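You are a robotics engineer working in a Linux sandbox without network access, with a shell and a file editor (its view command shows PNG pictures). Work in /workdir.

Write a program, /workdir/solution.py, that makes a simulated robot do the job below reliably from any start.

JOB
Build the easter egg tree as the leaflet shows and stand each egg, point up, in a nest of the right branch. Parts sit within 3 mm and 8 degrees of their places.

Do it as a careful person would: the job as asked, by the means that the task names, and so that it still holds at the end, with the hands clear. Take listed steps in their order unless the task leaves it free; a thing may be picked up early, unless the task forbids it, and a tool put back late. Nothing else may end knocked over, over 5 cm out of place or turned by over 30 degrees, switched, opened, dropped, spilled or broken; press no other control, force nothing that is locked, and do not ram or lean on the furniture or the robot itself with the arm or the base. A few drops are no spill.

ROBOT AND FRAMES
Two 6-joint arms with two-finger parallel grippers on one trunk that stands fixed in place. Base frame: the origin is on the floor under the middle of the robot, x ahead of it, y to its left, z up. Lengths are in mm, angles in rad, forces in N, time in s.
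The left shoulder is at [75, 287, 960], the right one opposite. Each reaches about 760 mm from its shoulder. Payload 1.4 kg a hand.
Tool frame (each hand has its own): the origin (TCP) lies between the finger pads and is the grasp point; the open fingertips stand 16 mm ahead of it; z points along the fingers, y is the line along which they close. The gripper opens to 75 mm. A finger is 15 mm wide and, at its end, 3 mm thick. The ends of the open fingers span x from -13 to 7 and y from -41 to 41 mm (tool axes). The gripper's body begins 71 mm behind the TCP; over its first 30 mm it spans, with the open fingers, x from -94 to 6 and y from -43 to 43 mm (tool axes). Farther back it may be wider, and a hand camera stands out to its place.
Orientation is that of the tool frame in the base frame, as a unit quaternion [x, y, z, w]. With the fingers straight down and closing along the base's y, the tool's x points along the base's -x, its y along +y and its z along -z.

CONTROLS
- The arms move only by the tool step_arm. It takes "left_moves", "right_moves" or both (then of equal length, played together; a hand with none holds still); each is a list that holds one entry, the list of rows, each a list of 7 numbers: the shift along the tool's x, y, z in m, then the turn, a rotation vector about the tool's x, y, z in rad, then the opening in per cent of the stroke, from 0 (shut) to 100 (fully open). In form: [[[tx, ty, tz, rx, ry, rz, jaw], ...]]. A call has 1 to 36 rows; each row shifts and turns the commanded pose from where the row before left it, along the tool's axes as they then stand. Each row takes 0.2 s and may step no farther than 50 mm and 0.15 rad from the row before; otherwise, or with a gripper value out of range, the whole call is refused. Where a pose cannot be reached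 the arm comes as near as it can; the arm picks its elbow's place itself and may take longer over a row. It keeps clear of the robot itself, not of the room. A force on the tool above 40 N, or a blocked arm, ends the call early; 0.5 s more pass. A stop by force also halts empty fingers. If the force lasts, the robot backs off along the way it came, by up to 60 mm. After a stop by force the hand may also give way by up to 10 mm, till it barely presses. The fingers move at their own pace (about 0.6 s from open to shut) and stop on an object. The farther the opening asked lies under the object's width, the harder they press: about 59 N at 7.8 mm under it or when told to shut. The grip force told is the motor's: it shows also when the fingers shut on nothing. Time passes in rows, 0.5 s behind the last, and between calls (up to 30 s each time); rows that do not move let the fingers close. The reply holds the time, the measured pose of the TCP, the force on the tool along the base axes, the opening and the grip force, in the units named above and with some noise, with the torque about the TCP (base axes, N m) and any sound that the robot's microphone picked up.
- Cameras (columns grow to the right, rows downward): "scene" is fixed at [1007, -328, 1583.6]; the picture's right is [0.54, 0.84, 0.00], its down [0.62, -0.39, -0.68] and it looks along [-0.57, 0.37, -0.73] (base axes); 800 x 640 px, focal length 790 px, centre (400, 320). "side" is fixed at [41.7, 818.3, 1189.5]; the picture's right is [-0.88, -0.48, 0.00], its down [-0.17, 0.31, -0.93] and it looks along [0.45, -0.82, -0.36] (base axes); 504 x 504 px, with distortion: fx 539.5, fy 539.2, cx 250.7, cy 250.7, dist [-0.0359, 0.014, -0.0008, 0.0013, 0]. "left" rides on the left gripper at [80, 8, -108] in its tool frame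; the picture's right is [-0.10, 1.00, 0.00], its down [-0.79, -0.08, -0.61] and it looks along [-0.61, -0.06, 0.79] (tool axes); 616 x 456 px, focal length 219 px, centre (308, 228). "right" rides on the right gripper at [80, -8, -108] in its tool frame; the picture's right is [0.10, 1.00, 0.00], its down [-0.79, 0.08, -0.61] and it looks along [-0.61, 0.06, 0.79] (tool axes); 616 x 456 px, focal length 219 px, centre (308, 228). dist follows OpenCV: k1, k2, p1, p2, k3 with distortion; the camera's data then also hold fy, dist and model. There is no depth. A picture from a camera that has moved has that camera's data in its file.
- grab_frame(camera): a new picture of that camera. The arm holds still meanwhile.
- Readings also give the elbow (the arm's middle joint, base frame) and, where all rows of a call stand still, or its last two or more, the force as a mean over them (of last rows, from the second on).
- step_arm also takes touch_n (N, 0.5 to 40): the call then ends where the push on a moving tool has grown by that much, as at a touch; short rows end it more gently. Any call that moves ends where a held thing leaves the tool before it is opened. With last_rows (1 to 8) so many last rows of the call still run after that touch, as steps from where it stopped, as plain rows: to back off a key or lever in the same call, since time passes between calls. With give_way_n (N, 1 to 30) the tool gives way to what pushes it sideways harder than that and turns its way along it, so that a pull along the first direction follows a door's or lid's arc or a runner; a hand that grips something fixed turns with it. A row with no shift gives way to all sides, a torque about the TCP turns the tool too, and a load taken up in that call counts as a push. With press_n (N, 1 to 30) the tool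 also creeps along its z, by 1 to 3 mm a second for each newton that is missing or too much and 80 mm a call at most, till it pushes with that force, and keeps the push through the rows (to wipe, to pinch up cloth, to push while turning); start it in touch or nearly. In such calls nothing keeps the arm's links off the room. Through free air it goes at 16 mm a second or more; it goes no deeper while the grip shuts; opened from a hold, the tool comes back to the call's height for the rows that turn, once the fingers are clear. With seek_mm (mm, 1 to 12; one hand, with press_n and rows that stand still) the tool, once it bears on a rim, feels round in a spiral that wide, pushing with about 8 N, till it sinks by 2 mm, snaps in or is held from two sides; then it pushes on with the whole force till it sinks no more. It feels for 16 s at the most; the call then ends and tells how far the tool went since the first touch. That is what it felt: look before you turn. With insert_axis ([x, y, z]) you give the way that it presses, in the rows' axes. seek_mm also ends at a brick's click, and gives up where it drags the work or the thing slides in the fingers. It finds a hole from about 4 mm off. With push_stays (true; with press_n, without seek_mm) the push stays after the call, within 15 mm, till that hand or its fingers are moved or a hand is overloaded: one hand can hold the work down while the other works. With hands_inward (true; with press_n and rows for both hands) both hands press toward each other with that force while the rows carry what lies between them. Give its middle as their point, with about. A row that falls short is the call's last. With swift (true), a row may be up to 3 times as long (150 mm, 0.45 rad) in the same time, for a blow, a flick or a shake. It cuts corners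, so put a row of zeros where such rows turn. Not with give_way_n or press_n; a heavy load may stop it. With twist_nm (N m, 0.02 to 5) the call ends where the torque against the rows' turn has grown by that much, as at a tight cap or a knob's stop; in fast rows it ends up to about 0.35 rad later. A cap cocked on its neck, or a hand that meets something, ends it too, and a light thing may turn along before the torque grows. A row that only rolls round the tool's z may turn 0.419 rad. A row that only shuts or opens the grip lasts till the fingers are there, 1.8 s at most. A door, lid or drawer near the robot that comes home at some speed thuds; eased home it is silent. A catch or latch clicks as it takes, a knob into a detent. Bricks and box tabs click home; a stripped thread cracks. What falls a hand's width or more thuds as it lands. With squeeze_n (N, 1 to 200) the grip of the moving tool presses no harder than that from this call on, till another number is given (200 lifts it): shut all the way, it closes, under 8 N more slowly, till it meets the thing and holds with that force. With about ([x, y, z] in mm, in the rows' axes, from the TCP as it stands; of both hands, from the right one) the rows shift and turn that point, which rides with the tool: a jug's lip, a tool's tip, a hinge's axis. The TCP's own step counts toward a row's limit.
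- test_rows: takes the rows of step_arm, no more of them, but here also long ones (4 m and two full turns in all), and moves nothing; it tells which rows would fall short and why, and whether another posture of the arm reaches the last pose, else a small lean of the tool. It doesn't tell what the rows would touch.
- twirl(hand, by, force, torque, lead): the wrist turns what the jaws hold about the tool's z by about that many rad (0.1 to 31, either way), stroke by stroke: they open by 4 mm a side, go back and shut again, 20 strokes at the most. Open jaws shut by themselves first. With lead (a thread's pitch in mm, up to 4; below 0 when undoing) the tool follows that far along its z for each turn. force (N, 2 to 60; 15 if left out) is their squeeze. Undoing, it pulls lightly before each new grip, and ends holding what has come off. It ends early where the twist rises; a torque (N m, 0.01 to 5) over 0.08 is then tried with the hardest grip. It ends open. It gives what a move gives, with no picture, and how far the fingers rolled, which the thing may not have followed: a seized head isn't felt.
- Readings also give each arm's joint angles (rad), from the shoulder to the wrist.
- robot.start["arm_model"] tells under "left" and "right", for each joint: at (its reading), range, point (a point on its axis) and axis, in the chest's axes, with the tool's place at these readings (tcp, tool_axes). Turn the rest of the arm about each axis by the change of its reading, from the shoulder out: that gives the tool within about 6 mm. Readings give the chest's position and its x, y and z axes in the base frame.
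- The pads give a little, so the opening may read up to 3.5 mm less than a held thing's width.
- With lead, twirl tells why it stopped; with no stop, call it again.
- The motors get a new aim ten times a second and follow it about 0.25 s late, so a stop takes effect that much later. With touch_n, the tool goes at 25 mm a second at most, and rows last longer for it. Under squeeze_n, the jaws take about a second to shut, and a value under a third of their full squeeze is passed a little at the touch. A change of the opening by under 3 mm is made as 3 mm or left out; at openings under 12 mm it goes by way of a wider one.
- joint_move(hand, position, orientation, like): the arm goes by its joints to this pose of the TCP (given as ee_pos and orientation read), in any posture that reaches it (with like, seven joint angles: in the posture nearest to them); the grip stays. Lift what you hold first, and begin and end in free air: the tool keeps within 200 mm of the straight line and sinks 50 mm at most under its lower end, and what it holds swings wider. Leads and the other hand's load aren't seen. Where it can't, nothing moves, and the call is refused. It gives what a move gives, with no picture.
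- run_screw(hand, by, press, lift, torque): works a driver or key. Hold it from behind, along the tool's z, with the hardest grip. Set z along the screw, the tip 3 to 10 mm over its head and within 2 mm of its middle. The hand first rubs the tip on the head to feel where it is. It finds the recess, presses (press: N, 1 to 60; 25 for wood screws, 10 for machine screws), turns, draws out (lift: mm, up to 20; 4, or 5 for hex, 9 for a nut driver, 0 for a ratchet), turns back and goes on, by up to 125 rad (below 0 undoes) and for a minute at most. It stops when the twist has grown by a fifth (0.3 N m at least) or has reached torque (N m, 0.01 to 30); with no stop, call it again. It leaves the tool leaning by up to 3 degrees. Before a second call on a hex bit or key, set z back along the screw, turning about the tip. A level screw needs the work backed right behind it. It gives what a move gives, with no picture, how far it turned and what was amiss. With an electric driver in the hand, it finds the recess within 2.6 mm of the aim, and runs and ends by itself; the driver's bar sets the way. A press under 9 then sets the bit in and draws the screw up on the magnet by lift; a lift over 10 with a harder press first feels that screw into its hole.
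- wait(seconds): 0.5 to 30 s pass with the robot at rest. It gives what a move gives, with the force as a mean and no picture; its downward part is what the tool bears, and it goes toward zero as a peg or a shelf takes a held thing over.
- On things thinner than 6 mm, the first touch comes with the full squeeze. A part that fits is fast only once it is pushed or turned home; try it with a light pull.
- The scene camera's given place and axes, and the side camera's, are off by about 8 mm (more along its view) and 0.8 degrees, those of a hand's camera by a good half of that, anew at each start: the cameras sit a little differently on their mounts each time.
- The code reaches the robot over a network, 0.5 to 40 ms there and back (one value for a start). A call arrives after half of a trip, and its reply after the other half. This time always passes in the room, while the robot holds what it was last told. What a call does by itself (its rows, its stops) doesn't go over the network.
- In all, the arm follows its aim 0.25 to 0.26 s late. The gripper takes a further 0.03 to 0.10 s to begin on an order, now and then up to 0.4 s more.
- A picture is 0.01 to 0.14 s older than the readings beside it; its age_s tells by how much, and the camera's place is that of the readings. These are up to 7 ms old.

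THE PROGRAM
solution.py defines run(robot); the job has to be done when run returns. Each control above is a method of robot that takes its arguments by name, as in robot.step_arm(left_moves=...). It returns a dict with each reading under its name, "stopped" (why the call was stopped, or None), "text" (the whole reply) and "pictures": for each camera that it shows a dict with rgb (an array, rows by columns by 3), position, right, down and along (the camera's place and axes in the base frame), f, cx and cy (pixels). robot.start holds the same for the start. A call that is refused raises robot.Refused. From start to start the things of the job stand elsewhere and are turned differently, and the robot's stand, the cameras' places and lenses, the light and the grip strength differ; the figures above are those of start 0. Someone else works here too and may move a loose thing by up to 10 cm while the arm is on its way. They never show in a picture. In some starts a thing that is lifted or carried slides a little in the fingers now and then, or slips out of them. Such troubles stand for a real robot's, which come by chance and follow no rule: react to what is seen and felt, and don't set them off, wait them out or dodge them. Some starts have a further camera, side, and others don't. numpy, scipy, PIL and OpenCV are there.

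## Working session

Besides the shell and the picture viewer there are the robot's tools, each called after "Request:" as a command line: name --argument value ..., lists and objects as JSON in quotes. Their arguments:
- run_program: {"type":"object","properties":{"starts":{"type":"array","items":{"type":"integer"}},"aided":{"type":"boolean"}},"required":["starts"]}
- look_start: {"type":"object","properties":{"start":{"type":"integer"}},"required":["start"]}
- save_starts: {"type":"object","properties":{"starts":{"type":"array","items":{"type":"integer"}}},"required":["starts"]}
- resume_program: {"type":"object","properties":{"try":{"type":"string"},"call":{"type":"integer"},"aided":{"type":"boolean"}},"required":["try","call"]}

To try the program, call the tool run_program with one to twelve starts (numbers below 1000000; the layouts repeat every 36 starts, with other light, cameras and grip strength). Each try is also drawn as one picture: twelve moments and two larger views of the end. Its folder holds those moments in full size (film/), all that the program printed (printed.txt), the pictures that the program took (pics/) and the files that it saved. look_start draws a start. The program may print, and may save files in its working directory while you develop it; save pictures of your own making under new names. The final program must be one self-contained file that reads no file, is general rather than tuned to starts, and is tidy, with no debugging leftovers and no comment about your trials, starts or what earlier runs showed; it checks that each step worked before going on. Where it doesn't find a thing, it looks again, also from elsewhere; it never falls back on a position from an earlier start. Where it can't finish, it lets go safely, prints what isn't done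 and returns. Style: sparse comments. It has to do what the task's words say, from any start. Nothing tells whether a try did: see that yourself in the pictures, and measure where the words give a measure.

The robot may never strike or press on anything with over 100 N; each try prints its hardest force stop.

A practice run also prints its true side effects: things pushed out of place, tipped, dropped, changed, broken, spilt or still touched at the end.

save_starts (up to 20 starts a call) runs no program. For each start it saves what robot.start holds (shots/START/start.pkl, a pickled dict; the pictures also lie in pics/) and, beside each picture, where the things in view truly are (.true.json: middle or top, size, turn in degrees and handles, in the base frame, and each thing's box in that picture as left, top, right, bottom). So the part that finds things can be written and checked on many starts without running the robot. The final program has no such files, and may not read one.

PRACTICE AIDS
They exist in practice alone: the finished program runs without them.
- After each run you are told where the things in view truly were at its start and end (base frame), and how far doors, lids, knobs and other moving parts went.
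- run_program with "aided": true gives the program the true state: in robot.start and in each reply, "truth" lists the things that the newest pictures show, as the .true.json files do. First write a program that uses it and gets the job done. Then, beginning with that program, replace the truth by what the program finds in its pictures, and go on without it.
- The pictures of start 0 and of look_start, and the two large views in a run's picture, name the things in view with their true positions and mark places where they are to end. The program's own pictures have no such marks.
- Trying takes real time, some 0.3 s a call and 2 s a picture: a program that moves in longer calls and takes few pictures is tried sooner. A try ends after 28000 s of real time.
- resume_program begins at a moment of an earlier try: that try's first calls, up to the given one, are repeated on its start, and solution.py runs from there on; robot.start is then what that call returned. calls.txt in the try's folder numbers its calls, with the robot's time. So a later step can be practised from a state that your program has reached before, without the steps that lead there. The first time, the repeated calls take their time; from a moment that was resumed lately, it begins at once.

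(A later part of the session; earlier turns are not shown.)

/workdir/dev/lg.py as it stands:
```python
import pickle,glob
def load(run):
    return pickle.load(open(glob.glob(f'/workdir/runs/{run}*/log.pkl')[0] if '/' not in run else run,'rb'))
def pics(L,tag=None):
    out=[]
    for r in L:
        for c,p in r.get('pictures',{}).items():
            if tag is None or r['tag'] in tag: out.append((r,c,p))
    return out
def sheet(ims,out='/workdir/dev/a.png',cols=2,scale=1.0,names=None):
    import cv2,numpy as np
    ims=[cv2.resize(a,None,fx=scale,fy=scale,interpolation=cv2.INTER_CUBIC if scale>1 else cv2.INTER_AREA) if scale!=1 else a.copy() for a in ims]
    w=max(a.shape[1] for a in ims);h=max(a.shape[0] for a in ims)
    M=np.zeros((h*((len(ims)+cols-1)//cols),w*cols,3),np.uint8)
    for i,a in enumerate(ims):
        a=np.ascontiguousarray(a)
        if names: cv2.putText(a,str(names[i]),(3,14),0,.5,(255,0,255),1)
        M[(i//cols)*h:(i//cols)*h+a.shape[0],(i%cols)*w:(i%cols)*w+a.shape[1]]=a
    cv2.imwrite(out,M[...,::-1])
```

```bash
cd /workdir; cat src/b_shapes.py | sed -n 1,179p; cat dev/hooks.py
```

```text
# ---------------------------------------------------------------- shapes (mm)

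class Solid:
    """A convex piece of one stuff. Only its edges within the heights `span` are looked for in pictures."""

    def __init__(self, points, stuff, span=(-np.inf, np.inf)):
        points = np.asarray(points, float)
        hull = ConvexHull(points)
        self.planes, face = np.unique(hull.equations.round(4), axis=0, return_inverse=True)
        i, k = np.nonzero((hull.neighbors > np.arange(len(face))[:, None]) & (face[hull.neighbors] != face[:, None]))
        self.ends = points[np.c_[hull.simplices[i, (k + 1) % 3], hull.simplices[i, (k + 2) % 3]]]
        self.faces = np.c_[face[i], face[hull.neighbors[i, k]]]
        self.sharp = self.planes[self.faces, :3].prod(1).sum(1) < 0.5
        self.triangles, self.normals = points[hull.simplices], hull.equations[:, :3]
        self.points, self.stuff, self.span = points[hull.vertices], STUFFS.index(stuff), span
        self.centre = (points.min(0) + points.max(0)) / 2
        self.radius = np.linalg.norm(points - self.centre, axis=1).max()

    def distance(self, points):
        return (points @ self.planes[:, :3].T + self.planes[:, 3]).max(1)


def box(x, y, z):
    return [(a, b, c) for a in x for b in y for c in z]


def lathe(profile, x=0.0, n=28):
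    a = np.arange(n) * 2 * np.pi / n
    return np.concatenate([np.c_[x + r * np.cos(a), r * np.sin(a), np.full(n, z)] for r, z in profile])


def slab(outline, half):
    return [(x, y, z) for x, z in outline for y in (-half, half)]


def peg(z0, z1):
    return Solid(box((-6.1, 6.1), (-6.1, 6.1), (z0, z1)), 'trunk')


def board_shape():
    rim = ((2.3, 0), (0.7, -0.7), (0, -2.3), (0, -9.5), (0.9, -11.3))
    return [Solid([p for cut, z in rim for p in box((cut - 149.8, 149.8 - cut), (cut - 370, 370 - cut), (z,))], 'board')]


def foot_shape():
    return [Solid(lathe([(60.8, 7.3), (59.5, 15.5), (29.3, FOOT_TOP)], n=48), 'foot'), Solid(lathe([(67, 0), (67, 6.8)]), 'board', UNSEEN)]


def branch_shape(reach):
    bar = [box(side * np.array(x), side * np.array(y), (0, BAR_TOP - 0.2))
           for side in (-1, 1) for x, y in (((7, reach - 21), (-12.3, 12.3)), ((-7, 7), (7, 12.3)))]
    return [Solid(points, 'branch') for points in bar] + [
        Solid(lathe([(22.2, 0.6), (22.9, 6), (22.9, NEST_TOP)], x), 'nest') for x in (-reach, reach)]


def egg_shape(stuff):
    a = np.linspace(0.2, np.pi - 0.2, 13)
    width = 20.85 * np.sin(a) * (1 + 0.14 * np.cos(a) + 0.05 * np.cos(a) ** 2)
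    return [Solid(lathe(zip(width, 27.4 - 28 * np.cos(a)), n=20), stuff)]


def bird_shape():
    tail = [(-24.5, 56.5), (-28.7, 50), (-19.5, 32), (-11, 42)]
    belly = [(-19.5, 32), (-10, 25), (0.8, 22.7), (10.5, 23.7), (21, 33), (5, 43.3), (-11, 42)]
    head = [(21, 33), (22.7, 47), (22, 54.5), (17, 59.7), (9.5, 54.5), (5, 43.3)]
    beak = [(22.7, 47), (28, 51.5), (22, 54.5)]
    return [Solid(slab(WING, 7.4), 'red'), Solid(lathe([(13.5, 0), (13.5, 21.8), (11.5, 24.3)]), 'bird')] + [
        Solid(slab(outline, 7.2), 'bird') for outline in (tail, belly, head, beak)]


def hand_shape(opening):
    solids = [Solid(box((-94, 6), (-46, 46), (-101, -68)), 'grip', UNSEEN),
              Solid(lathe([(33, -101), (33, -200)], -44, 8), 'grip', UNSEEN),
              Solid(box((-20, 92), (-20, 20), (-140, -103)), 'grip', UNSEEN)]
    for side in (-1, 1):
        rings = [box((back, 6.5), side * (opening / 2 + np.array([-0.4, thick])), (z,)) for z, back, thick in
                 ((14, -5.5, 2.2), (-11, -24.3, 6.4), (-37, -43, 16.7), (-58, -92, 24), (-80, -94, 24))]
        solids += [Solid(a + b, 'grip', (-28, 20)) for a, b in zip(rings, rings[1:])]
    return solids


# Log colour beside that of the board (red over green, green over blue, brightness): the path that shade and gloss
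# take each stuff along, and the spread about it. The grip stands for all that is grey.
COLOURS = {
    'table': ([(-0.30, -0.08, -0.55), (-0.30, -0.12, -0.27), (-0.27, -0.14, -0.1)], (0.032, 0.034, 0.2)),
    'board': ([(0.03, 0.05, -0.25), (0, 0, 0), (-0.04, -0.05, 0.15)], (0.018, 0.024, 0.16)),
    'trunk': ([(0.29, 0.22, -1.12), (0.18, 0, -0.75)], (0.033, 0.045, 0.3)),
    'foot': ([(0.53, 0.19, -1.2), (0.31, -0.06, -0.8), (0.03, -0.21, -0.2)], (0.06, 0.045, 0.22)),
    'branch': ([(-0.25, 0.05, -0.2), (-0.5, 0.15, -0.8), (-0.47, 0.22, -1.2)], (0.08, 0.065, 0.22)),
    'nest': ([(0.04, 0.3, -0.15), (0.14, 0.46, -1.0)], (0.028, 0.07, 0.24)),
    'red': ([(0.5, 0, -0.8), (1.03, -0.09, -1.0), (0.2, -0.21, -0.1)], (0.11, 0.08, 0.24)),
    'blue': ([(-0.13, -0.38, -0.5), (-0.28, -0.63, -0.66), (-0.55, -0.85, -0.72)], (0.055, 0.045, 0.33)),
    'yellow': ([(0.04, 0.3, 0), (0.13, 0.7, -0.5), (0.14, 1.2, -0.55)], (0.04, 0.14, 0.28)),
    'bird': ([(0.08, 0.14, -0.7), (-0.06, -0.05, 0.1)], (0.022, 0.032, 0.24)),
    'grip': ([(-0.03, -0.12, -1.3), (-0.14, -0.28, -0.9), (-0.09, -0.23, 0.2)], (0.04, 0.05, 0.45)),
}
STUFFS = list(COLOURS)
PALE, REDS, GREENS, OCHRES = ([STUFFS.index(stuff) for stuff in kin.split()]
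                              for kin in ('board bird', 'red foot trunk', 'table branch', 'nest yellow trunk'))
UNSEEN = (0, 0)
BOARD_LEVEL, FOOT_TOP, TRUNK_TOP, BAR_TOP, NEST_TOP, NEST_FLOOR, EGG_BELLY = 752.0, 26.0, 34.0, 12.0, 17.3, 5.7, 22.0
WING = [(-14.6, 38.7), (8.2, 33.5), (-3.1, 27.1)]
REACH = {'long branch': 110.0, 'middle branch': 85.0, 'short branch': 57.0}
EGGS = {'red egg': 'long branch', 'blue egg': 'middle branch', 'yellow egg': 'short branch'}
PEGS = {'peg': (FOOT_TOP, 42.0), 'trunk piece': (TRUNK_TOP, 62.0)}
SHAPES = {
    'board': board_shape(),
    'foot': foot_shape(),
    'peg': [peg(FOOT_TOP + 1.2, 42)],
    'trunk piece': [Solid(lathe([(13.55, 0), (13.55, TRUNK_TOP)]), 'trunk'), peg(TRUNK_TOP, 62)],
    'bird': bird_shape(),
    'forearm': [Solid(lathe([(42, -30), (42, 300)], n=8), 'grip', UNSEEN)],
    **{kind: branch_shape(reach) for kind, reach in REACH.items()},
    **{kind: egg_shape(kind.split()[0]) for kind in EGGS},
}


class Body:
    """A pose on a parent (None: the room), with its covariance in the body's own axes."""

    def __init__(self, T, spread=(1, 1, 1, 1, 1, 1), parent=None):
        self.put(T, spread, parent)

    @property
    def T(self):
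        return self.parent.T @ self.local if self.parent else self.local

    def put(self, T, spread, parent=None):
        self.parent, self.local, self.cov = parent, inv(parent.T) @ T if parent else T, np.zeros((6, 6))
        self.loosen(spread)

    def loosen(self, spread):
        """Add doubt: mm along and degrees about the base axes."""
        R = np.kron(np.eye(2), self.T[:3, :3])
        self.cov = self.cov + R.T @ np.diag((np.array(spread) * np.repeat([1, DEG], 3)) ** 2) @ R

    def tether(self, place, spread):
        """Take it to lie within `spread` mm of this place on its parent, whatever earlier pictures seemed to show."""
        self.local = pose(place, self.local[:3, :3])
        self.cov = block_diag(np.diag(np.square(spread)), self.cov[3:, 3:])

    def chain(self):
        return [self] + (self.parent.chain() if self.parent else [])

    def levelled(self):
        """The pose that it would have if neither it nor anything under it leaned."""
        T = upright(self.local[:3, 3], heading(self.local))
        return self.parent.levelled() @ T if self.parent else T


class Thing(Body):
    def __init__(self, kind, T, spread, parent=None):
        super().__init__(T, spread, parent)
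        self.kind, self.solids = kind, SHAPES.get(kind)


def cast(things, eye, rays):
    """Where rays from the eye first meet the things: depth, index of the thing, stuff and surface normal."""
    n = len(rays)
    depth, owner, stuff, normal = np.full(n, 1e4), np.full(n, -1), np.zeros(n, int), np.zeros((n, 3))
    for index, thing in enumerate(things):
        T = thing.T
        origin, local = apply(inv(T), eye), rays @ T[:3, :3]
        for solid in thing.solids:
            to = solid.centre - origin
            near = np.flatnonzero(to @ to - np.maximum(local @ to, 0) ** 2 < solid.radius ** 2)
            if not len(near):
                continue
            slope = local[near] @ solid.planes[:, :3].T
            t = -(solid.planes[:, :3] @ origin + solid.planes[:, 3]) / np.where(slope == 0, 1e-12, slope)
            enter = np.where(slope < 0, t, -np.inf)
            first = enter.max(1)
            hit = (first < np.where(slope < 0, np.inf, t).min(1)) & (first > 20) & (first < depth[near])
            k = near[hit]
            depth[k], owner[k], stuff[k] = first[hit], index, solid.stuff
            normal[k] = solid.planes[enter[hit].argmax(1), :3] @ T[:3, :3].T
    return depth, owner, stuff, normal


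# ---------------- dev hooks
import pickle as _pk, time as _tm, traceback as _tb
_LOG = open('log.txt', 'w'); _SN = []; _J = [None]; _N = [0, 0]
np.set_printoptions(precision=1, suppress=True, linewidth=220)
def dbg(*a):
    print('[%d %.0fs]' % (_N[0], _T[0]), *a, file=_LOG, flush=True)
_T = [0.0]; _TRUTH = [None]; _TR = {}; _CAP = 1400
class _Rob:
    def __init__(s, r): s.r = r; s.start = r.start; s.Refused = r.Refused
    def __getattr__(s, n):
        f = getattr(s.r, n)
        def g(**k):
            _N[0] += 1
            out = f(**k)
            _T[0] = out.get('time', _T[0])
            if n == 'grab_frame': _N[1] += 1; _TRUTH[0] = out.get('truth'); _TR[_N[1]] = out.get('truth')
            if _T[0] > _CAP: raise TimeoutError('cap')
            if out.get('stopped') or 'sound' in out.get('text', '').lower(): dbg('REPLY', n, out.get('stopped'), [l for l in out['text'].split('\n') if 'sound' in l.lower()])
            return out
        return g
def _state(job):
    bodies = [job.board] + job.parts + [a.hand for a in job.arms] + [a.eye for a in job.arms]
    return dict(bodies=[(getattr(b, 'kind', 'eye'), b.local.copy(), b.cov.copy(), bodies.index(b.parent) if b.parent in bodies else None) for b in bodies],
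                tree=[bodies.index(p) for p in job.tree], sites={bodies.index(p): (bodies.index(x.base), x.local, x.depth, x.ways, x.place) for p, x in job.sites.items() if p in bodies and x.base in bodies}, rings=list(job.rings), steadier=job.steadier and job.steadier.name, overseer=job.overseer.T, call=_N[0], pic=_N[1],
                arms=[{k: (v.copy() if hasattr(v, 'copy') else v) for k, v in vars(a).items() if k not in ('robot', 'eye', 'hand', 'held', 'forearm')} | dict(held=bodies.index(a.held) if a.held in bodies else None, reply={k: v for k, v in a.reply.items() if k not in ('pictures', 'arm_model', 'truth')}) for a in job.arms])
def _wrap(cls, name, after=None, before=None):
    f = getattr(cls, name)
    def g(s, *a, **k):
        t = _tm.process_time(); b = before(s, *a, **k) if before else None
        out = f(s, *a, **k)
        if after: after(s, out, b, _tm.process_time() - t, *a, **k)
        return out
    setattr(cls, name, g)
def _pp(T): return '%s lean %.1f hd %.1f' % (T[:3, 3], lean(T) / DEG, heading(T) / DEG)
def _short(k): return ''.join(w[0] for w in k.split()) if ' ' in k else k[:2]
_MER = []
_wrap(View, 'locate', lambda s, o, b, t, *a: _MER.append(o))
_ft = fit_tipping
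def fit_tipping(views, things, thing):
    T = thing.T; _ft(views, things, thing); dbg('  tipping', thing.kind, twist(inv(T) @ thing.T)[3:] / DEG)
_fs = fit_spin
def fit_spin(views, things, thing):
    T = thing.T; _fs(views, things, thing); dbg('  spin', thing.kind, 'by %.1f' % (twist(inv(T) @ thing.T)[5] / DEG), 'hd %.1f' % (heading(thing.T) / DEG))
_fw = fit_widely
def fit_widely(views, things, thing, *a):
    T = thing.T; s = _fw(views, things, thing, *a); d = twist(inv(T) @ thing.T)
    dbg('  wide', thing.kind, 'share %.2f' % s.share, d[:3], d[3:] / DEG); return s
_fsl = fit_slid
def fit_slid(views, things, thing, way):
    T = thing.T; s = _fsl(views, things, thing, way); dbg('  slid', thing.kind, 'share %.2f by %.1f' % (s.share, (thing.T - T)[:3, 3] @ way)); return s
_fly = fit_lying
def fit_lying(views, things, egg):
    s = _fly(views, things, egg); dbg('  lying', egg.kind, 'share %.2f' % s.share, _pp(egg.T)); return s
_fl = fit_tilt
def fit_tilt(views, things, egg, usual):
    t = _tm.process_time(); s = _fl(views, things, egg, usual); d = inv(usual) @ egg.T
    dbg('  tilt', egg.kind, 'share %.2f q %.2f' % (s.share, s.quality), _pp(d), '%.1fs' % (_tm.process_time() - t)); return s
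def _look_b(s, arms):
    _MER.clear(); _SN.append(dict(before=_state(s), arms=[a.name for a in arms])); return [a.eye.T for a in arms], [a.held.local if a.held else None for a in arms]
def _look_a(s, seen, b, t, arms):
    _SN[-1]['after'] = _state(s)
    d = [twist(inv(e) @ a.eye.T) for e, a in zip(b[0], arms)]
    hd = ['held %s %s' % (twist(inv(h) @ a.held.local)[:3], twist(inv(h) @ a.held.local)[3:] / DEG) for h, a in zip(b[1], arms) if h is not None and a.held]
    seen = s.seen
    dbg('look#%d' % (len(_SN) - 1), *['%s %.1fmm %.1fdeg m%.2f' % (a.name[0], np.linalg.norm(x[:3]), np.linalg.norm(x[3:]) / DEG, m) for a, x, m in zip(arms, d, _MER)], *hd,
        ' '.join('%s:%d/%.0f' % (_short(k.kind), v[0], v[1] * 100) for k, v in seen.items() if v[0] > 15 and (v[1] < 0.6 or k.parent in [a.eye for a in arms] and k.kind != 'hand')), '%.1fs' % t)
_wrap(Job, 'look', _look_a, _look_b)
def _search_a(s, out, b, t, *a):
    dbg('search %.1fs' % t, 'missing', s.missing(), '; '.join('%s %s' % (_short(p.kind), _pp(inv(s.board.T) @ p.T)) for p in s.parts if p not in b))
_wrap(Job, 'search', _search_a, lambda s, *a: list(s.parts))
_wrap(Job, 'survey', lambda s, *a: (dbg('board', _pp(s.board.T), 'hands', [twist(a.mount @ a.hand.local)[:3] for a in s.arms]), _SN.append(dict(after=_state(s), arms=['left', 'right']))))
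def _plan_a(s, m, b, t, part, site, f):
    dbg('plan %.1fs' % t, part.kind, _pp(part.T), 'cost %.1f' % m.cost, *([m.arm.name, 'to', m.site.base.kind, m.end[:3, 3], 'tilt %.0f rough %d' % (np.arcsin(m.grasp.T[2, 0]) / DEG, m.grasp.rough)] if np.isfinite(m.cost) else []))
_wrap(Job, 'plan', _plan_a)
_wrap(Job, 'entry_miss', lambda s, o, b, t, arm, tip: dbg('  miss %.2f h %.1f' % o[:2], np.round((arm.held.T[:3, 3] - o[2] * o[1] - tip[:3, 3])[:2], 2).tolist()) if _tb.extract_stack()[-3].line.startswith(('if self.entry',)) else None)
def _force(a): return np.array(a.reply[a.name + '_contact_force'])
_wrap(Arm, 'line', lambda s, o, b, t, T, *a, **k: dbg('  line', s.name[0], 'err', (s.hand.T - T)[:3, 3], 'F', _force(s)))
_wrap(Arm, 'hit', lambda s, o, b, t, T, *a, **k: dbg('  hit', s.name[0], 'err', (s.hand.T - T)[:3, 3]))
_wrap(Arm, 'dip', lambda s, o, b, t, *a: dbg('  dip', s.name[0], 'moved', (s.hand.T - b)[:3, 3], 'F', _force(s)), lambda s, *a: s.hand.T)
_wrap(Arm, 'shut', lambda s, o, b, t, *a: dbg('  grip', s.name[0], a, s.opening, s.reply[s.name + '_gripper_force']))
_wrap(Arm, 'open', lambda s, o, b, t, *a: dbg('  open', s.name[0], a, s.opening))
_wrap(Job, 'watch', lambda s, o, b, t, arm, target, *a, **k: dbg('watch %.1fs' % t, arm.name, o, 'eye-target', arm.eye.T[:3, 3] - target))
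_wrap(Job, 'travel', lambda s, o, b, t, arm, T, *a, **k: dbg('travel %.1fs' % t, arm.name, 'err', (arm.tool(arm.q) - T)[:3, 3]))
_wrap(Job, 'relieve', None, lambda s: s.steadier and dbg('RELIEVE', s.steadier.name))
_wrap(Job, 'shed', None, lambda s, a: dbg('SHED'))
_wrap(Job, 'study', lambda s, o, b, t, e: dbg('STUDY', e.kind, _pp(e.T)))
_wrap(Job, 'overlook', lambda s, *a: dbg('OVERLOOK'))
_wrap(Job, 'forget', None, lambda s, p: dbg('FORGET', p.kind, _pp(p.T)))
_wrap(Job, 'put', lambda s, o, b, t, arm, site: dbg('PUT', b.kind, 'on', site.base.kind, _pp(inv(site.at()) @ b.T), 'holds', site.holds(b), '| tree leans', np.array([lean(p.T) / DEG for p in s.tree[2:]])), lambda s, arm, site: arm.held)
_wrap(Job, '__init__', lambda s, *a: _J.__setitem__(0, s))
_wrap(Job, 'inspect', lambda s, *a: dbg('INSPECT', '; '.join('%s %s' % (_short(p.kind), _pp(x.offset(p))) for p, x in s.sites.items() if p in s.parts)))
_print = print
def print(*a, **k):
    if 'file' not in k: dbg('>>', *a)
    _print(*a, **k)
_run = run
def run(robot):
    try:
        _run(_Rob(robot))
    except Exception:
        dbg(_tb.format_exc()); _print('CRASH', _tb.format_exc()[-300:])
    finally:
        if _J[0]: _SN.append(dict(after=_state(_J[0]), arms=[]))
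        _pk.dump(_SN, open('snaps.pkl', 'wb')); _pk.dump(_TR, open('truth.pkl', 'wb'))
```

```bash
cd /workdir; ls runs/014_start115 | head; grep -nE "PUT|FORGET|>>|REPLY|plan|ADD|INSPECT|OVERLOOK|RELIEVE|SHED|STUDY" runs/014_start115/log.txt | cut -c1-200 | head -70
```

```text
calls.txt
film
film.png
log.txt
pics
printed.txt
snaps.pkl
solution.py
truth.pkl
12:[9 47s] OVERLOOK
17:[11 52s] plan 1.0s trunk piece [372.5 -78.1 752. ] lean 0.0 hd 0.8 cost 1.4 left to peg [474.2  45.3 778.1] tilt 0 rough 0
59:[46 102s] PUT trunk piece on peg [-0.3 -0.4 -0.1] lean 0.4 hd 1.2 holds True | tree leans []
60:[46 102s] plan 0.1s long branch [477.8 244.9 752. ] lean 0.0 hd 89.1 cost 0.7 left to trunk piece [474.6  44.7 812. ] tilt -10 rough 0
63:[48 108s] FORGET long branch [477.4 245.  752. ] lean 0.0 hd 89.2
65:[48 108s] >> the long branch is not where it was
66:[48 108s] plan 0.1s long branch [478.2 295.3 752. ] lean 0.1 hd 89.1 cost 0.6 left to trunk piece [474.6  44.7 812. ] tilt -10 rough 0
254:[167 271s] >> the long branch does not go on to the peg
446:[282 421s] >> the long branch does not go on to the peg
466:[296 438s] PUT long branch on board [-3.   0.4  0. ] lean 0.0 hd 179.7 holds True | tree leans [0.3]
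467:[296 438s] plan 0.3s long branch [379.8  43.4 752. ] lean 0.0 hd -91.3 cost 8.2 left to board [335.2  47.1 752. ] tilt -20 rough 1
489:[313 458s] PUT long branch on board [ 2.9 -3.9  0. ] lean 0.0 hd -179.6 holds True | tree leans [0.3]
490:[313 458s] plan 0.1s long branch [338.7  49.9 752. ] lean 0.0 hd -90.6 cost 1.3 left to trunk piece [475.2  44.8 812. ] tilt -10 rough 0
752:[468 674s] >> the long branch does not go on to the peg
849:[527 749s] >> the left arm cannot reach
863:[537 766s] PUT long branch on board [2.4 2.8 0. ] lean 0.0 hd -179.2 holds True | tree leans [0.3]
864:[537 766s] plan 0.1s long branch [375.9  48.4 752. ] lean 0.0 hd -90.2 cost 4.8 left to trunk piece [474.8  45.5 811.9] tilt -20 rough 0
1034:[654 908s] >> the long branch does not go on to the peg
1193:[763 1030s] >> the long branch does not go on to the peg
1210:[775 1050s] PUT long branch on board [0.1 1.9 0. ] lean 0.0 hd 179.9 holds True | tree leans [0.2]
1211:[775 1050s] plan 0.1s long branch [378.1  47.6 752. ] lean 0.0 hd -91.2 cost 6.1 left to trunk piece [474.7  44.5 812.1] tilt -20 rough 0
1224:[785 1063s] REPLY step_arm stopped in row 5 (left hand): the held thing left the tool; the commanded pose is now the measured one []
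1225:[787 1065s] >> the left arm stopped: stopped in row 5 (left hand): the held thing left the tool; the commanded pose is now the measured one
1226:[787 1065s] FORGET long branch [435.    3.8 852.7] lean 4.6 hd -96.0
1230:[789 1068s] plan 0.3s long branch [397.6  69.4 752. ] lean 0.0 hd 101.1 cost 8.2 left to board [335.3  47.8 752. ] tilt -20 rough 1
1233:[791 1074s] FORGET long branch [397.6  69.4 752. ] lean 0.0 hd 101.1
1235:[791 1074s] >> the long branch is not where it was
1238:[793 1082s] FORGET short branch [397.8 271.1 751.9] lean 0.1 hd 89.2
1252:[802 1104s] OVERLOOK
1269:[813 1129s] OVERLOOK
1277:[817 1141s] plan 0.6s long branch [402.9  22.7 752. ] lean 0.0 hd 101.4 cost 7.9 left to board [380.4 101.7 752. ] tilt -20 rough 1
1302:[837 1164s] PUT long branch on board [ 0.4 -0.7  0. ] lean 0.0 hd -0.4 holds True | tree leans [0.2]
1303:[837 1164s] plan 0.1s long branch [381.2 102.1 752. ] lean 0.0 hd 88.5 cost 1.1 left to trunk piece [474.9  44.5 811.9] tilt -10 rough 0
1495:[955 1313s] >> the long branch does not go on to the peg
```

```bash
cd /workdir; cat dev/sh.py; cat dev/v2.py; sed -n 1,16p runs/014_start115/log.txt | cut -c1-420; sed -n 60,72p runs/014_start115/log.txt | cut -c1-260
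```

```text
# python3 dev/sh.py RUN WHAT HALF k k k...   overlays round the held part / a kind / whole (-)
exec(open('/workdir/dev/v2.py').read())
run,what,half=sys.argv[1],sys.argv[2],int(sys.argv[3]);ims=[]
if '_' not in run: run=sorted(glob.glob(f'/workdir/runs/*_start{run}'))[-1].split('/')[-1]
for k in map(int,sys.argv[4:]):
    job,arms=restore(run,k);h=job.holder()
    if what=='-': c=None
    elif what=='held': c=middle(h.held) if h else arms[0].hand.T[:3,3]
    elif what=='top': c=middle(job.tree[-1])+UP*20
    elif what=='tool': c=arms[0].hand.T[:3,3]
    else: c=np.array(what.split(','),float)
    for v in views_of(job,arms):
        a=overlay(v,job.things,c,half,int(os.environ.get('S',400)),draw=not os.environ.get('RAW'));cv2.putText(a,str(k),(4,16),0,.6,(255,255,255),2);ims.append(a)
n=int(os.environ.get('N',4))
while len(ims)%n and len(ims)>n: ims.append(ims[0]*0)
cv2.imwrite('/workdir/dev/a.png',np.vstack([np.hstack(ims[i:i+n]) for i in range(0,len(ims),n)])[...,::-1])
import pickle,json,sys,time,glob,os
for _f in ('a_geom','b_shapes','c_vision','d_arm','e_plan','f_job'): exec(compile(open(f'/workdir/src/{_f}.py').read(),_f,'exec'))
sys.path.insert(0,'/workdir/dev')
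from lg import sheet
np.set_printoptions(precision=2,suppress=True,linewidth=200)
def rundir(r): return glob.glob(f'/workdir/runs/{r}')[0]
def picture(run,call,cam):
    f=sorted((x for x in glob.glob(f'{rundir(run)}/pics/*.png') if '/000_' not in x),key=lambda x:int(os.path.basename(x).split('_')[0]))[call-1][:-4];assert cam in f[-6:],f;p=json.load(open(f+'.json'));p['rgb']=cv2.imread(f+'.png')[...,::-1].copy();return p
class Replay:
    class Refused(Exception): pass
    def __init__(s,run,call): s.run,s.call=run,call
    def grab_frame(s,camera):
        s.call+=1;return {'pictures':{camera:picture(s.run,s.call,camera)}}
_snaps={}
def snaps(run):
    if run not in _snaps: _snaps[run]=pickle.load(open(rundir(run)+'/snaps.pkl','rb'))
    return _snaps[run]
def restore(run,k,which='after'):
    sn=snaps(run)[k];st=sn[which];job=Job.__new__(Job);B=[]
    for kind,local,cov,par in st['bodies']:
        b=Body(local) if kind=='eye' else Thing(kind,local,np.ones(6));b.local,b.cov=local.copy(),cov.copy();B.append(b)
    for b,x in zip(B,st['bodies']): b.parent=B[x[3]] if x[3] is not None else None
    job.board,job.parts,job.tree,job.rings=B[0],B[1:-4],[B[i] for i in st['tree']],list(st['rings']);job.arms=[];job.furnish();job.views=[];job.leads=[];job.sites={B[i]:Site(B[x[0]],x[1],x[2],x[3],[]) for i,x in st.get("sites",{}).items()}
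    for i,x in st.get('sites',{}).items():
        if len(x)>4: job.sites[B[i]].place=x[4];job.sites[B[i]].supports=[B[i].parent]
    job.overseer=Body(st.get('overseer',np.eye(4)));job.seen={}
    for b,c in zip(B,st.get('checked',[])): b.checked=c
    for k_,v in st.get('job',{}).items(): setattr(job,k_,v)
    job.robot=Replay(run,sn['before']['pic'] if 'before' in sn else st['pic']-2)
    for i,d in enumerate(st['arms']):
        a=Arm.__new__(Arm);vars(a).update({k:(v.copy() if hasattr(v,'copy') else v) for k,v in d.items()});a.hand,a.eye=B[-4+i],B[-2+i];a.held=B[d['held']] if d['held'] is not None else None;a.hand.solids=hand_shape(a.opening);a.forearm=Thing('forearm',a.foot@pose(links(a.q)[1],turn(2,a.q[0])@turn(1,a.q[1]+a.q[2]-BEND)),np.ones(6));a.robot=job.robot;job.arms.append(a)
    job.steadier=next((a for a in job.arms if a.name==st.get('steadier')),None)
    return job,[a for n in sn['arms'] for a in job.arms if a.name==n]
def overlay(view,things,centre=None,half=60,size=500,draw=True,gamma=1):
    H,W=view.raw.shape[:2]
    if centre is None: s=size/W*1.0;o=np.zeros(2);wh=(size,int(H*s))
    else: s=size/2/half;o=view.project(np.array(centre,float))-half;wh=(size,size)
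    a=cv2.warpAffine(view.raw,np.array([[s,0,-o[0]*s],[0,s,-o[1]*s]]),wh,flags=cv2.INTER_CUBIC if s>1 else cv2.INTER_AREA)
    if gamma!=1: a=np.uint8(255*(a/255.)**gamma)
    if draw:
        m=view.outline(things,things)
        for p in (m.u-o)*s: cv2.circle(a,tuple(map(int,np.round(p*8))),10 if s>2 else 5,(255,0,255) if s<=2 else (0,255,255),-1,cv2.LINE_AA,3)
    return a
def views_of(job,arms):
    out=[]
    for a in arms:
        p=job.robot.grab_frame(a.name)['pictures'][a.name];v=View(p,a.eye);v.raw=p['rgb'];out.append(v)
    return out
[4 5s]   spin trunk piece by 0.1 hd -1.4
[4 5s]   spin trunk piece by -0.1 hd 1.7
[4 5s]   spin trunk piece by 0.1 hd 0.9
[4 5s] search 24.4s missing ['long branch', 'red egg', 'bird'] sb [-60.3 224.7   0. ] lean 0.0 hd 89.9; be [  99.2 -249.2    0. ] lean 0.0 hd 9.0; ye [  20.2 -324.5    0. ] lean 0.0 hd -4.6; mb [100.1 200.3   0. ] lean 0.0 hd 89.8; re [  19.1 -175.     0. ] lean 0.0 hd 9.2; fo [19.3  0.7  0. ] lean 0.0 hd 0.0; pe [19.5  0.8  0.1] lean 0.0 hd 0.1; be [  19.6 -248.6    0. ] lean 0.0 hd -2.4; ye [  99.6 -325.2    0. ] l
[5 38s] watch 0.5s left True eye-target [-46.9 161.6 123.3]
[6 38s] look#0 l 6.6mm 0.5deg m0.42  1.6s
[6 38s] search 2.5s missing ['red egg', 'bird'] lb [ 20.2 200.2  -0. ] lean 0.0 hd 90.0
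[7 47s] watch 0.5s right True eye-target [-48.8 148.9 125.1]
[8 47s] look#1 r 10.7mm 0.5deg m0.52  0.2s
[8 47s] search 0.5s missing ['bird'] re [  99.4 -174.2   -0. ] lean 0.0 hd 1.4
[8 47s] board [454.3  45.  752. ] lean 0.0 hd -0.9 hands [array([2.6, 6.6, 1.9]), array([10.8, -0.2, -3.6])]
[9 47s] OVERLOOK
[9 47s] search 0.2s missing ['bird'] 
[10 52s] watch 0.3s right True eye-target [-157.9   36.9  125.6]
[11 52s] look#3 r 2.2mm 0.1deg m0.65  0.3s
[11 52s] search 0.4s missing [] bi [  -3.1 -399.7    1.7] lean 97.6 hd 176.2
[46 102s] plan 0.1s long branch [477.8 244.9 752. ] lean 0.0 hd 89.1 cost 0.7 left to trunk piece [474.6  44.7 812. ] tilt -10 rough 0
[47 108s] travel 1.0s left err [-0.3  0.4 -4.1]
[48 108s] look#14 l 3.0mm 0.3deg m0.56  0.4s
[48 108s] FORGET long branch [477.4 245.  752. ] lean 0.0 hd 89.2
[48 108s] search 0.7s missing [] lb [ 20.  249.6  -0. ] lean 0.1 hd 90.0
[48 108s] >> the long branch is not where it was
[48 108s] plan 0.1s long branch [478.2 295.3 752. ] lean 0.1 hd 89.1 cost 0.6 left to trunk piece [474.6  44.7 812. ] tilt -10 rough 0
[49 110s] travel 0.1s left err [-1.2  1.4  0.6]
[50 110s] look#15 l 1.0mm 0.1deg m0.55  0.4s
[50 110s] search 0.0s missing [] 
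[51 112s]   line l err [0.8 1.6 0.5] F [-0.4  0.1  2.4]
[52 112s] look#16 l 1.7mm 0.1deg m0.59  0.4s
[52 112s] search 0.0s missing [] 
```

View /workdir/runs/014_start115/film.png

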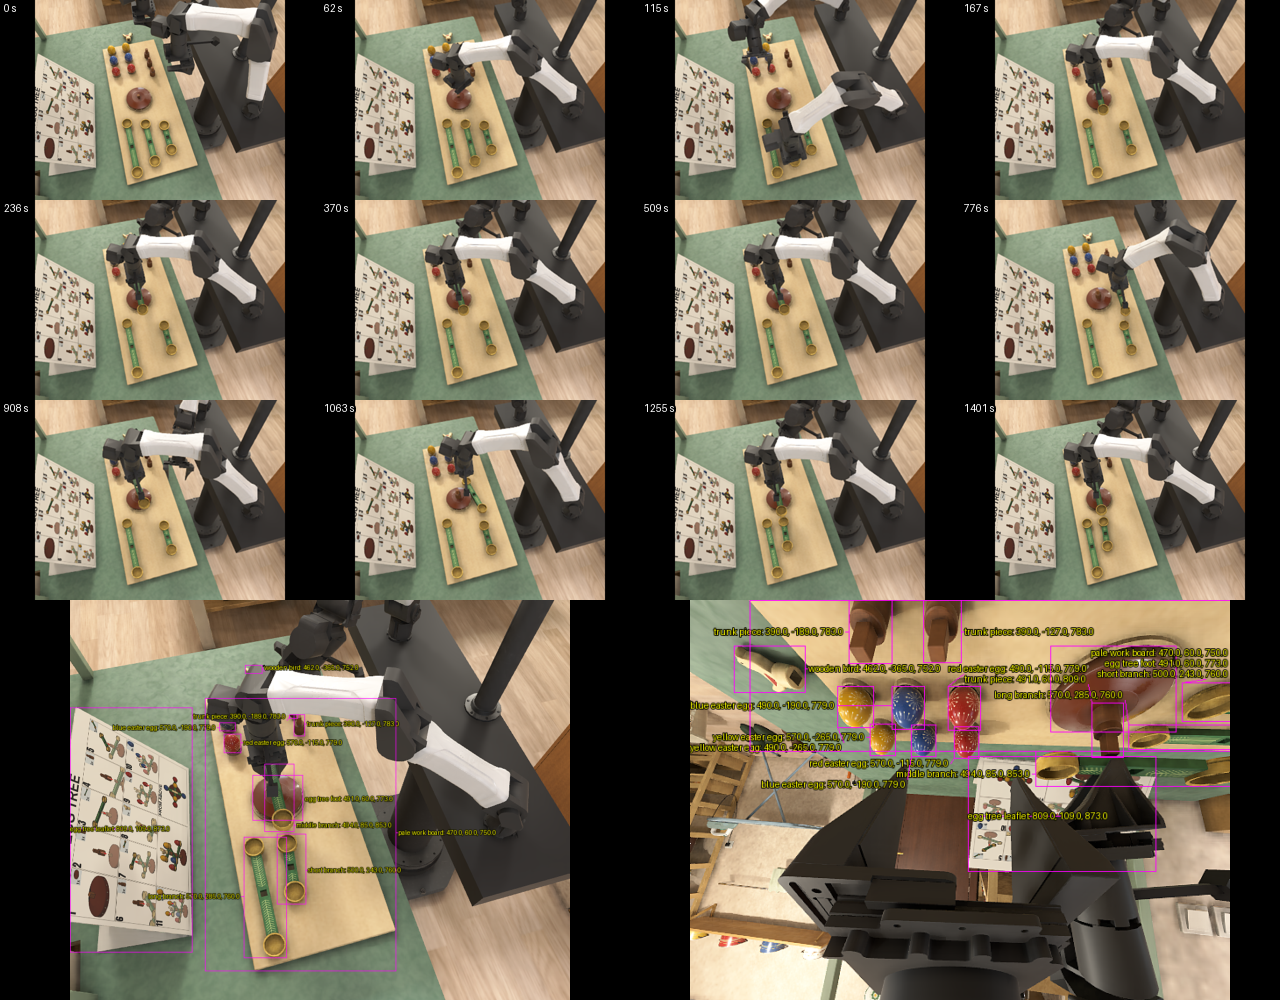

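```bash
cd /workdir; grep -nE "PUT|FORGET|>>|REPLY|plan|INSPECT|OVERLOOK|RELIEVE|SHED|STUDY" runs/014_start135/log.txt | cut -c1-190 | head -90
```

```text
12:[8 42s] plan 1.0s trunk piece [240.8 109.7 752. ] lean 0.0 hd 17.2 cost 1.8 left to peg [401.  155.9 777.9] tilt 20 rough 0
61:[48 91s] PUT trunk piece on peg [ 0.1 -0.5  0.7] lean 1.0 hd 0.2 holds True | tree leans []
62:[48 91s] plan 0.1s long branch [489.4 378.1 752. ] lean 0.1 hd 88.0 cost 0.4 left to trunk piece [401.7 155.8 811.9] tilt -10 rough 0
107:[88 149s] PUT long branch on trunk piece [-0.7  0.3  0. ] lean 0.6 hd -0.9 holds True | tree leans [0.2]
108:[88 149s] plan 0.6s trunk piece [ 326.3 -232.5  753. ] lean 90.6 hd -84.2 cost 2.8 right to trunk piece [401.9 156.3 824. ] tilt -62 rough 0
112:[92 159s] FORGET bird [ 290.8 -159.8  752. ] lean 0.0 hd -2.5
449:[320 444s] >> the trunk piece does not go on to the peg
525:[372 510s] PUT trunk piece on trunk piece [-0.5  0.   0.6] lean 0.3 hd -0.4 holds True | tree leans [0.1 0.3]
526:[372 510s] plan 0.1s middle branch [408.9 381.2 751.9] lean 0.2 hd 88.1 cost 0.4 left to trunk piece [401.6 156.7 858.1] tilt -10 rough 0
565:[407 570s] PUT middle branch on trunk piece [ 0.4 -0.1 -0.3] lean 0.3 hd 0.3 holds True | tree leans [0.1 0.3 0.2]
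566:[407 570s] plan 0.6s trunk piece [ 252.8 -226.6  752.5] lean 91.0 hd -87.1 cost 2.8 right to trunk piece [402. 157. 870.] tilt -62 rough 0
724:[515 705s] PUT trunk piece on trunk piece [-0.2 -0.8  0.7] lean 0.4 hd 84.8 holds True | tree leans [0.1 0.3 0.1 0.1]
725:[515 705s] plan 0.1s short branch [265.2 375.2 752. ] lean 0.2 hd 31.2 cost 1.3 left to trunk piece [401.6 156.9 904.2] tilt 20 rough 0
781:[562 773s] PUT short branch on trunk piece [ 0.2 -0.5 -0.4] lean 0.7 hd -0.3 holds True | tree leans [0.1 0.3 0.1 0.1 0.2]
782:[562 773s] FORGET bird [ 292.1 -160.1  752. ] lean 0.0 hd -1.4
786:[564 777s] plan 0.4s bird [ 291.8 -158.6  752. ] lean 0.0 hd -3.4 cost 6.9 right to board [301.9  -5.2 752. ] tilt 10 rough 0
809:[581 801s] PUT bird on board [ 2.6 -0.9  0. ] lean 0.0 hd 2.7 holds True | tree leans [0.1 0.3 0.1 0.1 0.2 0.2]
810:[581 801s] plan 0.1s bird [303.   -7.6 752. ] lean 0.0 hd -44.1 cost 2.1 left to trunk piece [401.9 157.5 916.2] tilt -10 rough 0
846:[616 851s] PUT bird on trunk piece [ 0.1 -0.2 -0.2] lean 1.7 hd 0.5 holds True | tree leans [0.1 0.3 0.1 0.1 0.3 0.4]
847:[616 851s] plan 0.5s red egg [395.8 -17.8 751.9] lean 0.1 hd 3.5 cost 2.9 left to long branch [405.2 267.1 817.9] tilt 0 rough 0
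876:[645 911s] PUT red egg on long branch [ 0.1 -0.9  1. ] lean 0.2 hd 24.6 holds True | tree leans [0.6 1.9 1.6 2.6 1.9 2.4 0.1]
877:[645 911s] plan 0.7s red egg [475.4 -20.5 752. ] lean 0.1 hd 6.8 cost 2.2 right to long branch [398.6  46.6 821. ] tilt 0 rough 0
910:[674 956s] RELIEVE left
917:[680 959s] PUT red egg on long branch [-0.  -0.2  0. ] lean 0.9 hd 0.3 holds True | tree leans [0.6 1.  1.2 0.5 0.7 0.4 1.4 1. ]
918:[680 959s] plan 0.3s blue egg [394.5 -93.9 752. ] lean 0.0 hd -8.8 cost 4.8 left to middle branch [486.5 154.5 863. ] tilt 20 rough 0
934:[698 1010s] >> the left arm stopped: left hand out of reach, approached as far as the arm can
952:[714 1032s] PUT blue egg on middle branch [-0.7  0.6 -5.2] lean 0.6 hd -125.4 holds False | tree leans [0.6 0.5 1.3 3.5 1.7 1.6 0.5 0.5 0.5]
953:[714 1032s] plan 0.3s blue egg [473.2 -95.7 751.9] lean 0.1 hd -10.2 cost 2.5 right to middle branch [316.7 159.4 867.3] tilt -40 rough 0
1009:[768 1116s] RELIEVE left
1016:[774 1119s] PUT blue egg on middle branch [ 1.1 -0.6  0.3] lean 1.1 hd 0.1 holds True | tree leans [0.9 0.5 1.8 1.1 0.2 0.2 0.4 0.5 0.3 1.3]
1017:[774 1119s] plan 0.5s yellow egg [ 391.7 -167.8  752.1] lean 0.0 hd -5.5 cost 1.5 left to short branch [403.5 214.7 908.8] tilt -30 rough 0
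1060:[813 1192s] PUT yellow egg on short branch [-5.6  1.2  3.2] lean 27.3 hd 3.6 holds False | tree leans [0.6 0.9 1.4 0.9 3.1 8.5 7.6 0.9 0.8 1.1]
1066:[817 1201s] STUDY yellow egg [403.4 213.5 905.5] lean 24.1 hd 93.3
1067:[817 1201s] plan 1.0s yellow egg [403.4 213.5 905.5] lean 24.1 hd 93.3 cost 0.4 left to short branch [404.7 215.2 902.8] tilt -20 rough 0
1072:[819 1206s] >> the yellow egg is turned otherwise than it seemed
1078:[823 1211s] STUDY yellow egg [394.8 205.  911.6] lean 50.9 hd 89.4
1079:[823 1211s] plan 0.5s yellow egg [394.8 205.  911.6] lean 50.9 hd 89.4 cost 0.9 left to short branch [404.3 215.6 902.8] tilt -42 rough 0
1159:[893 1336s] >> the yellow egg does not go down into the nest
```

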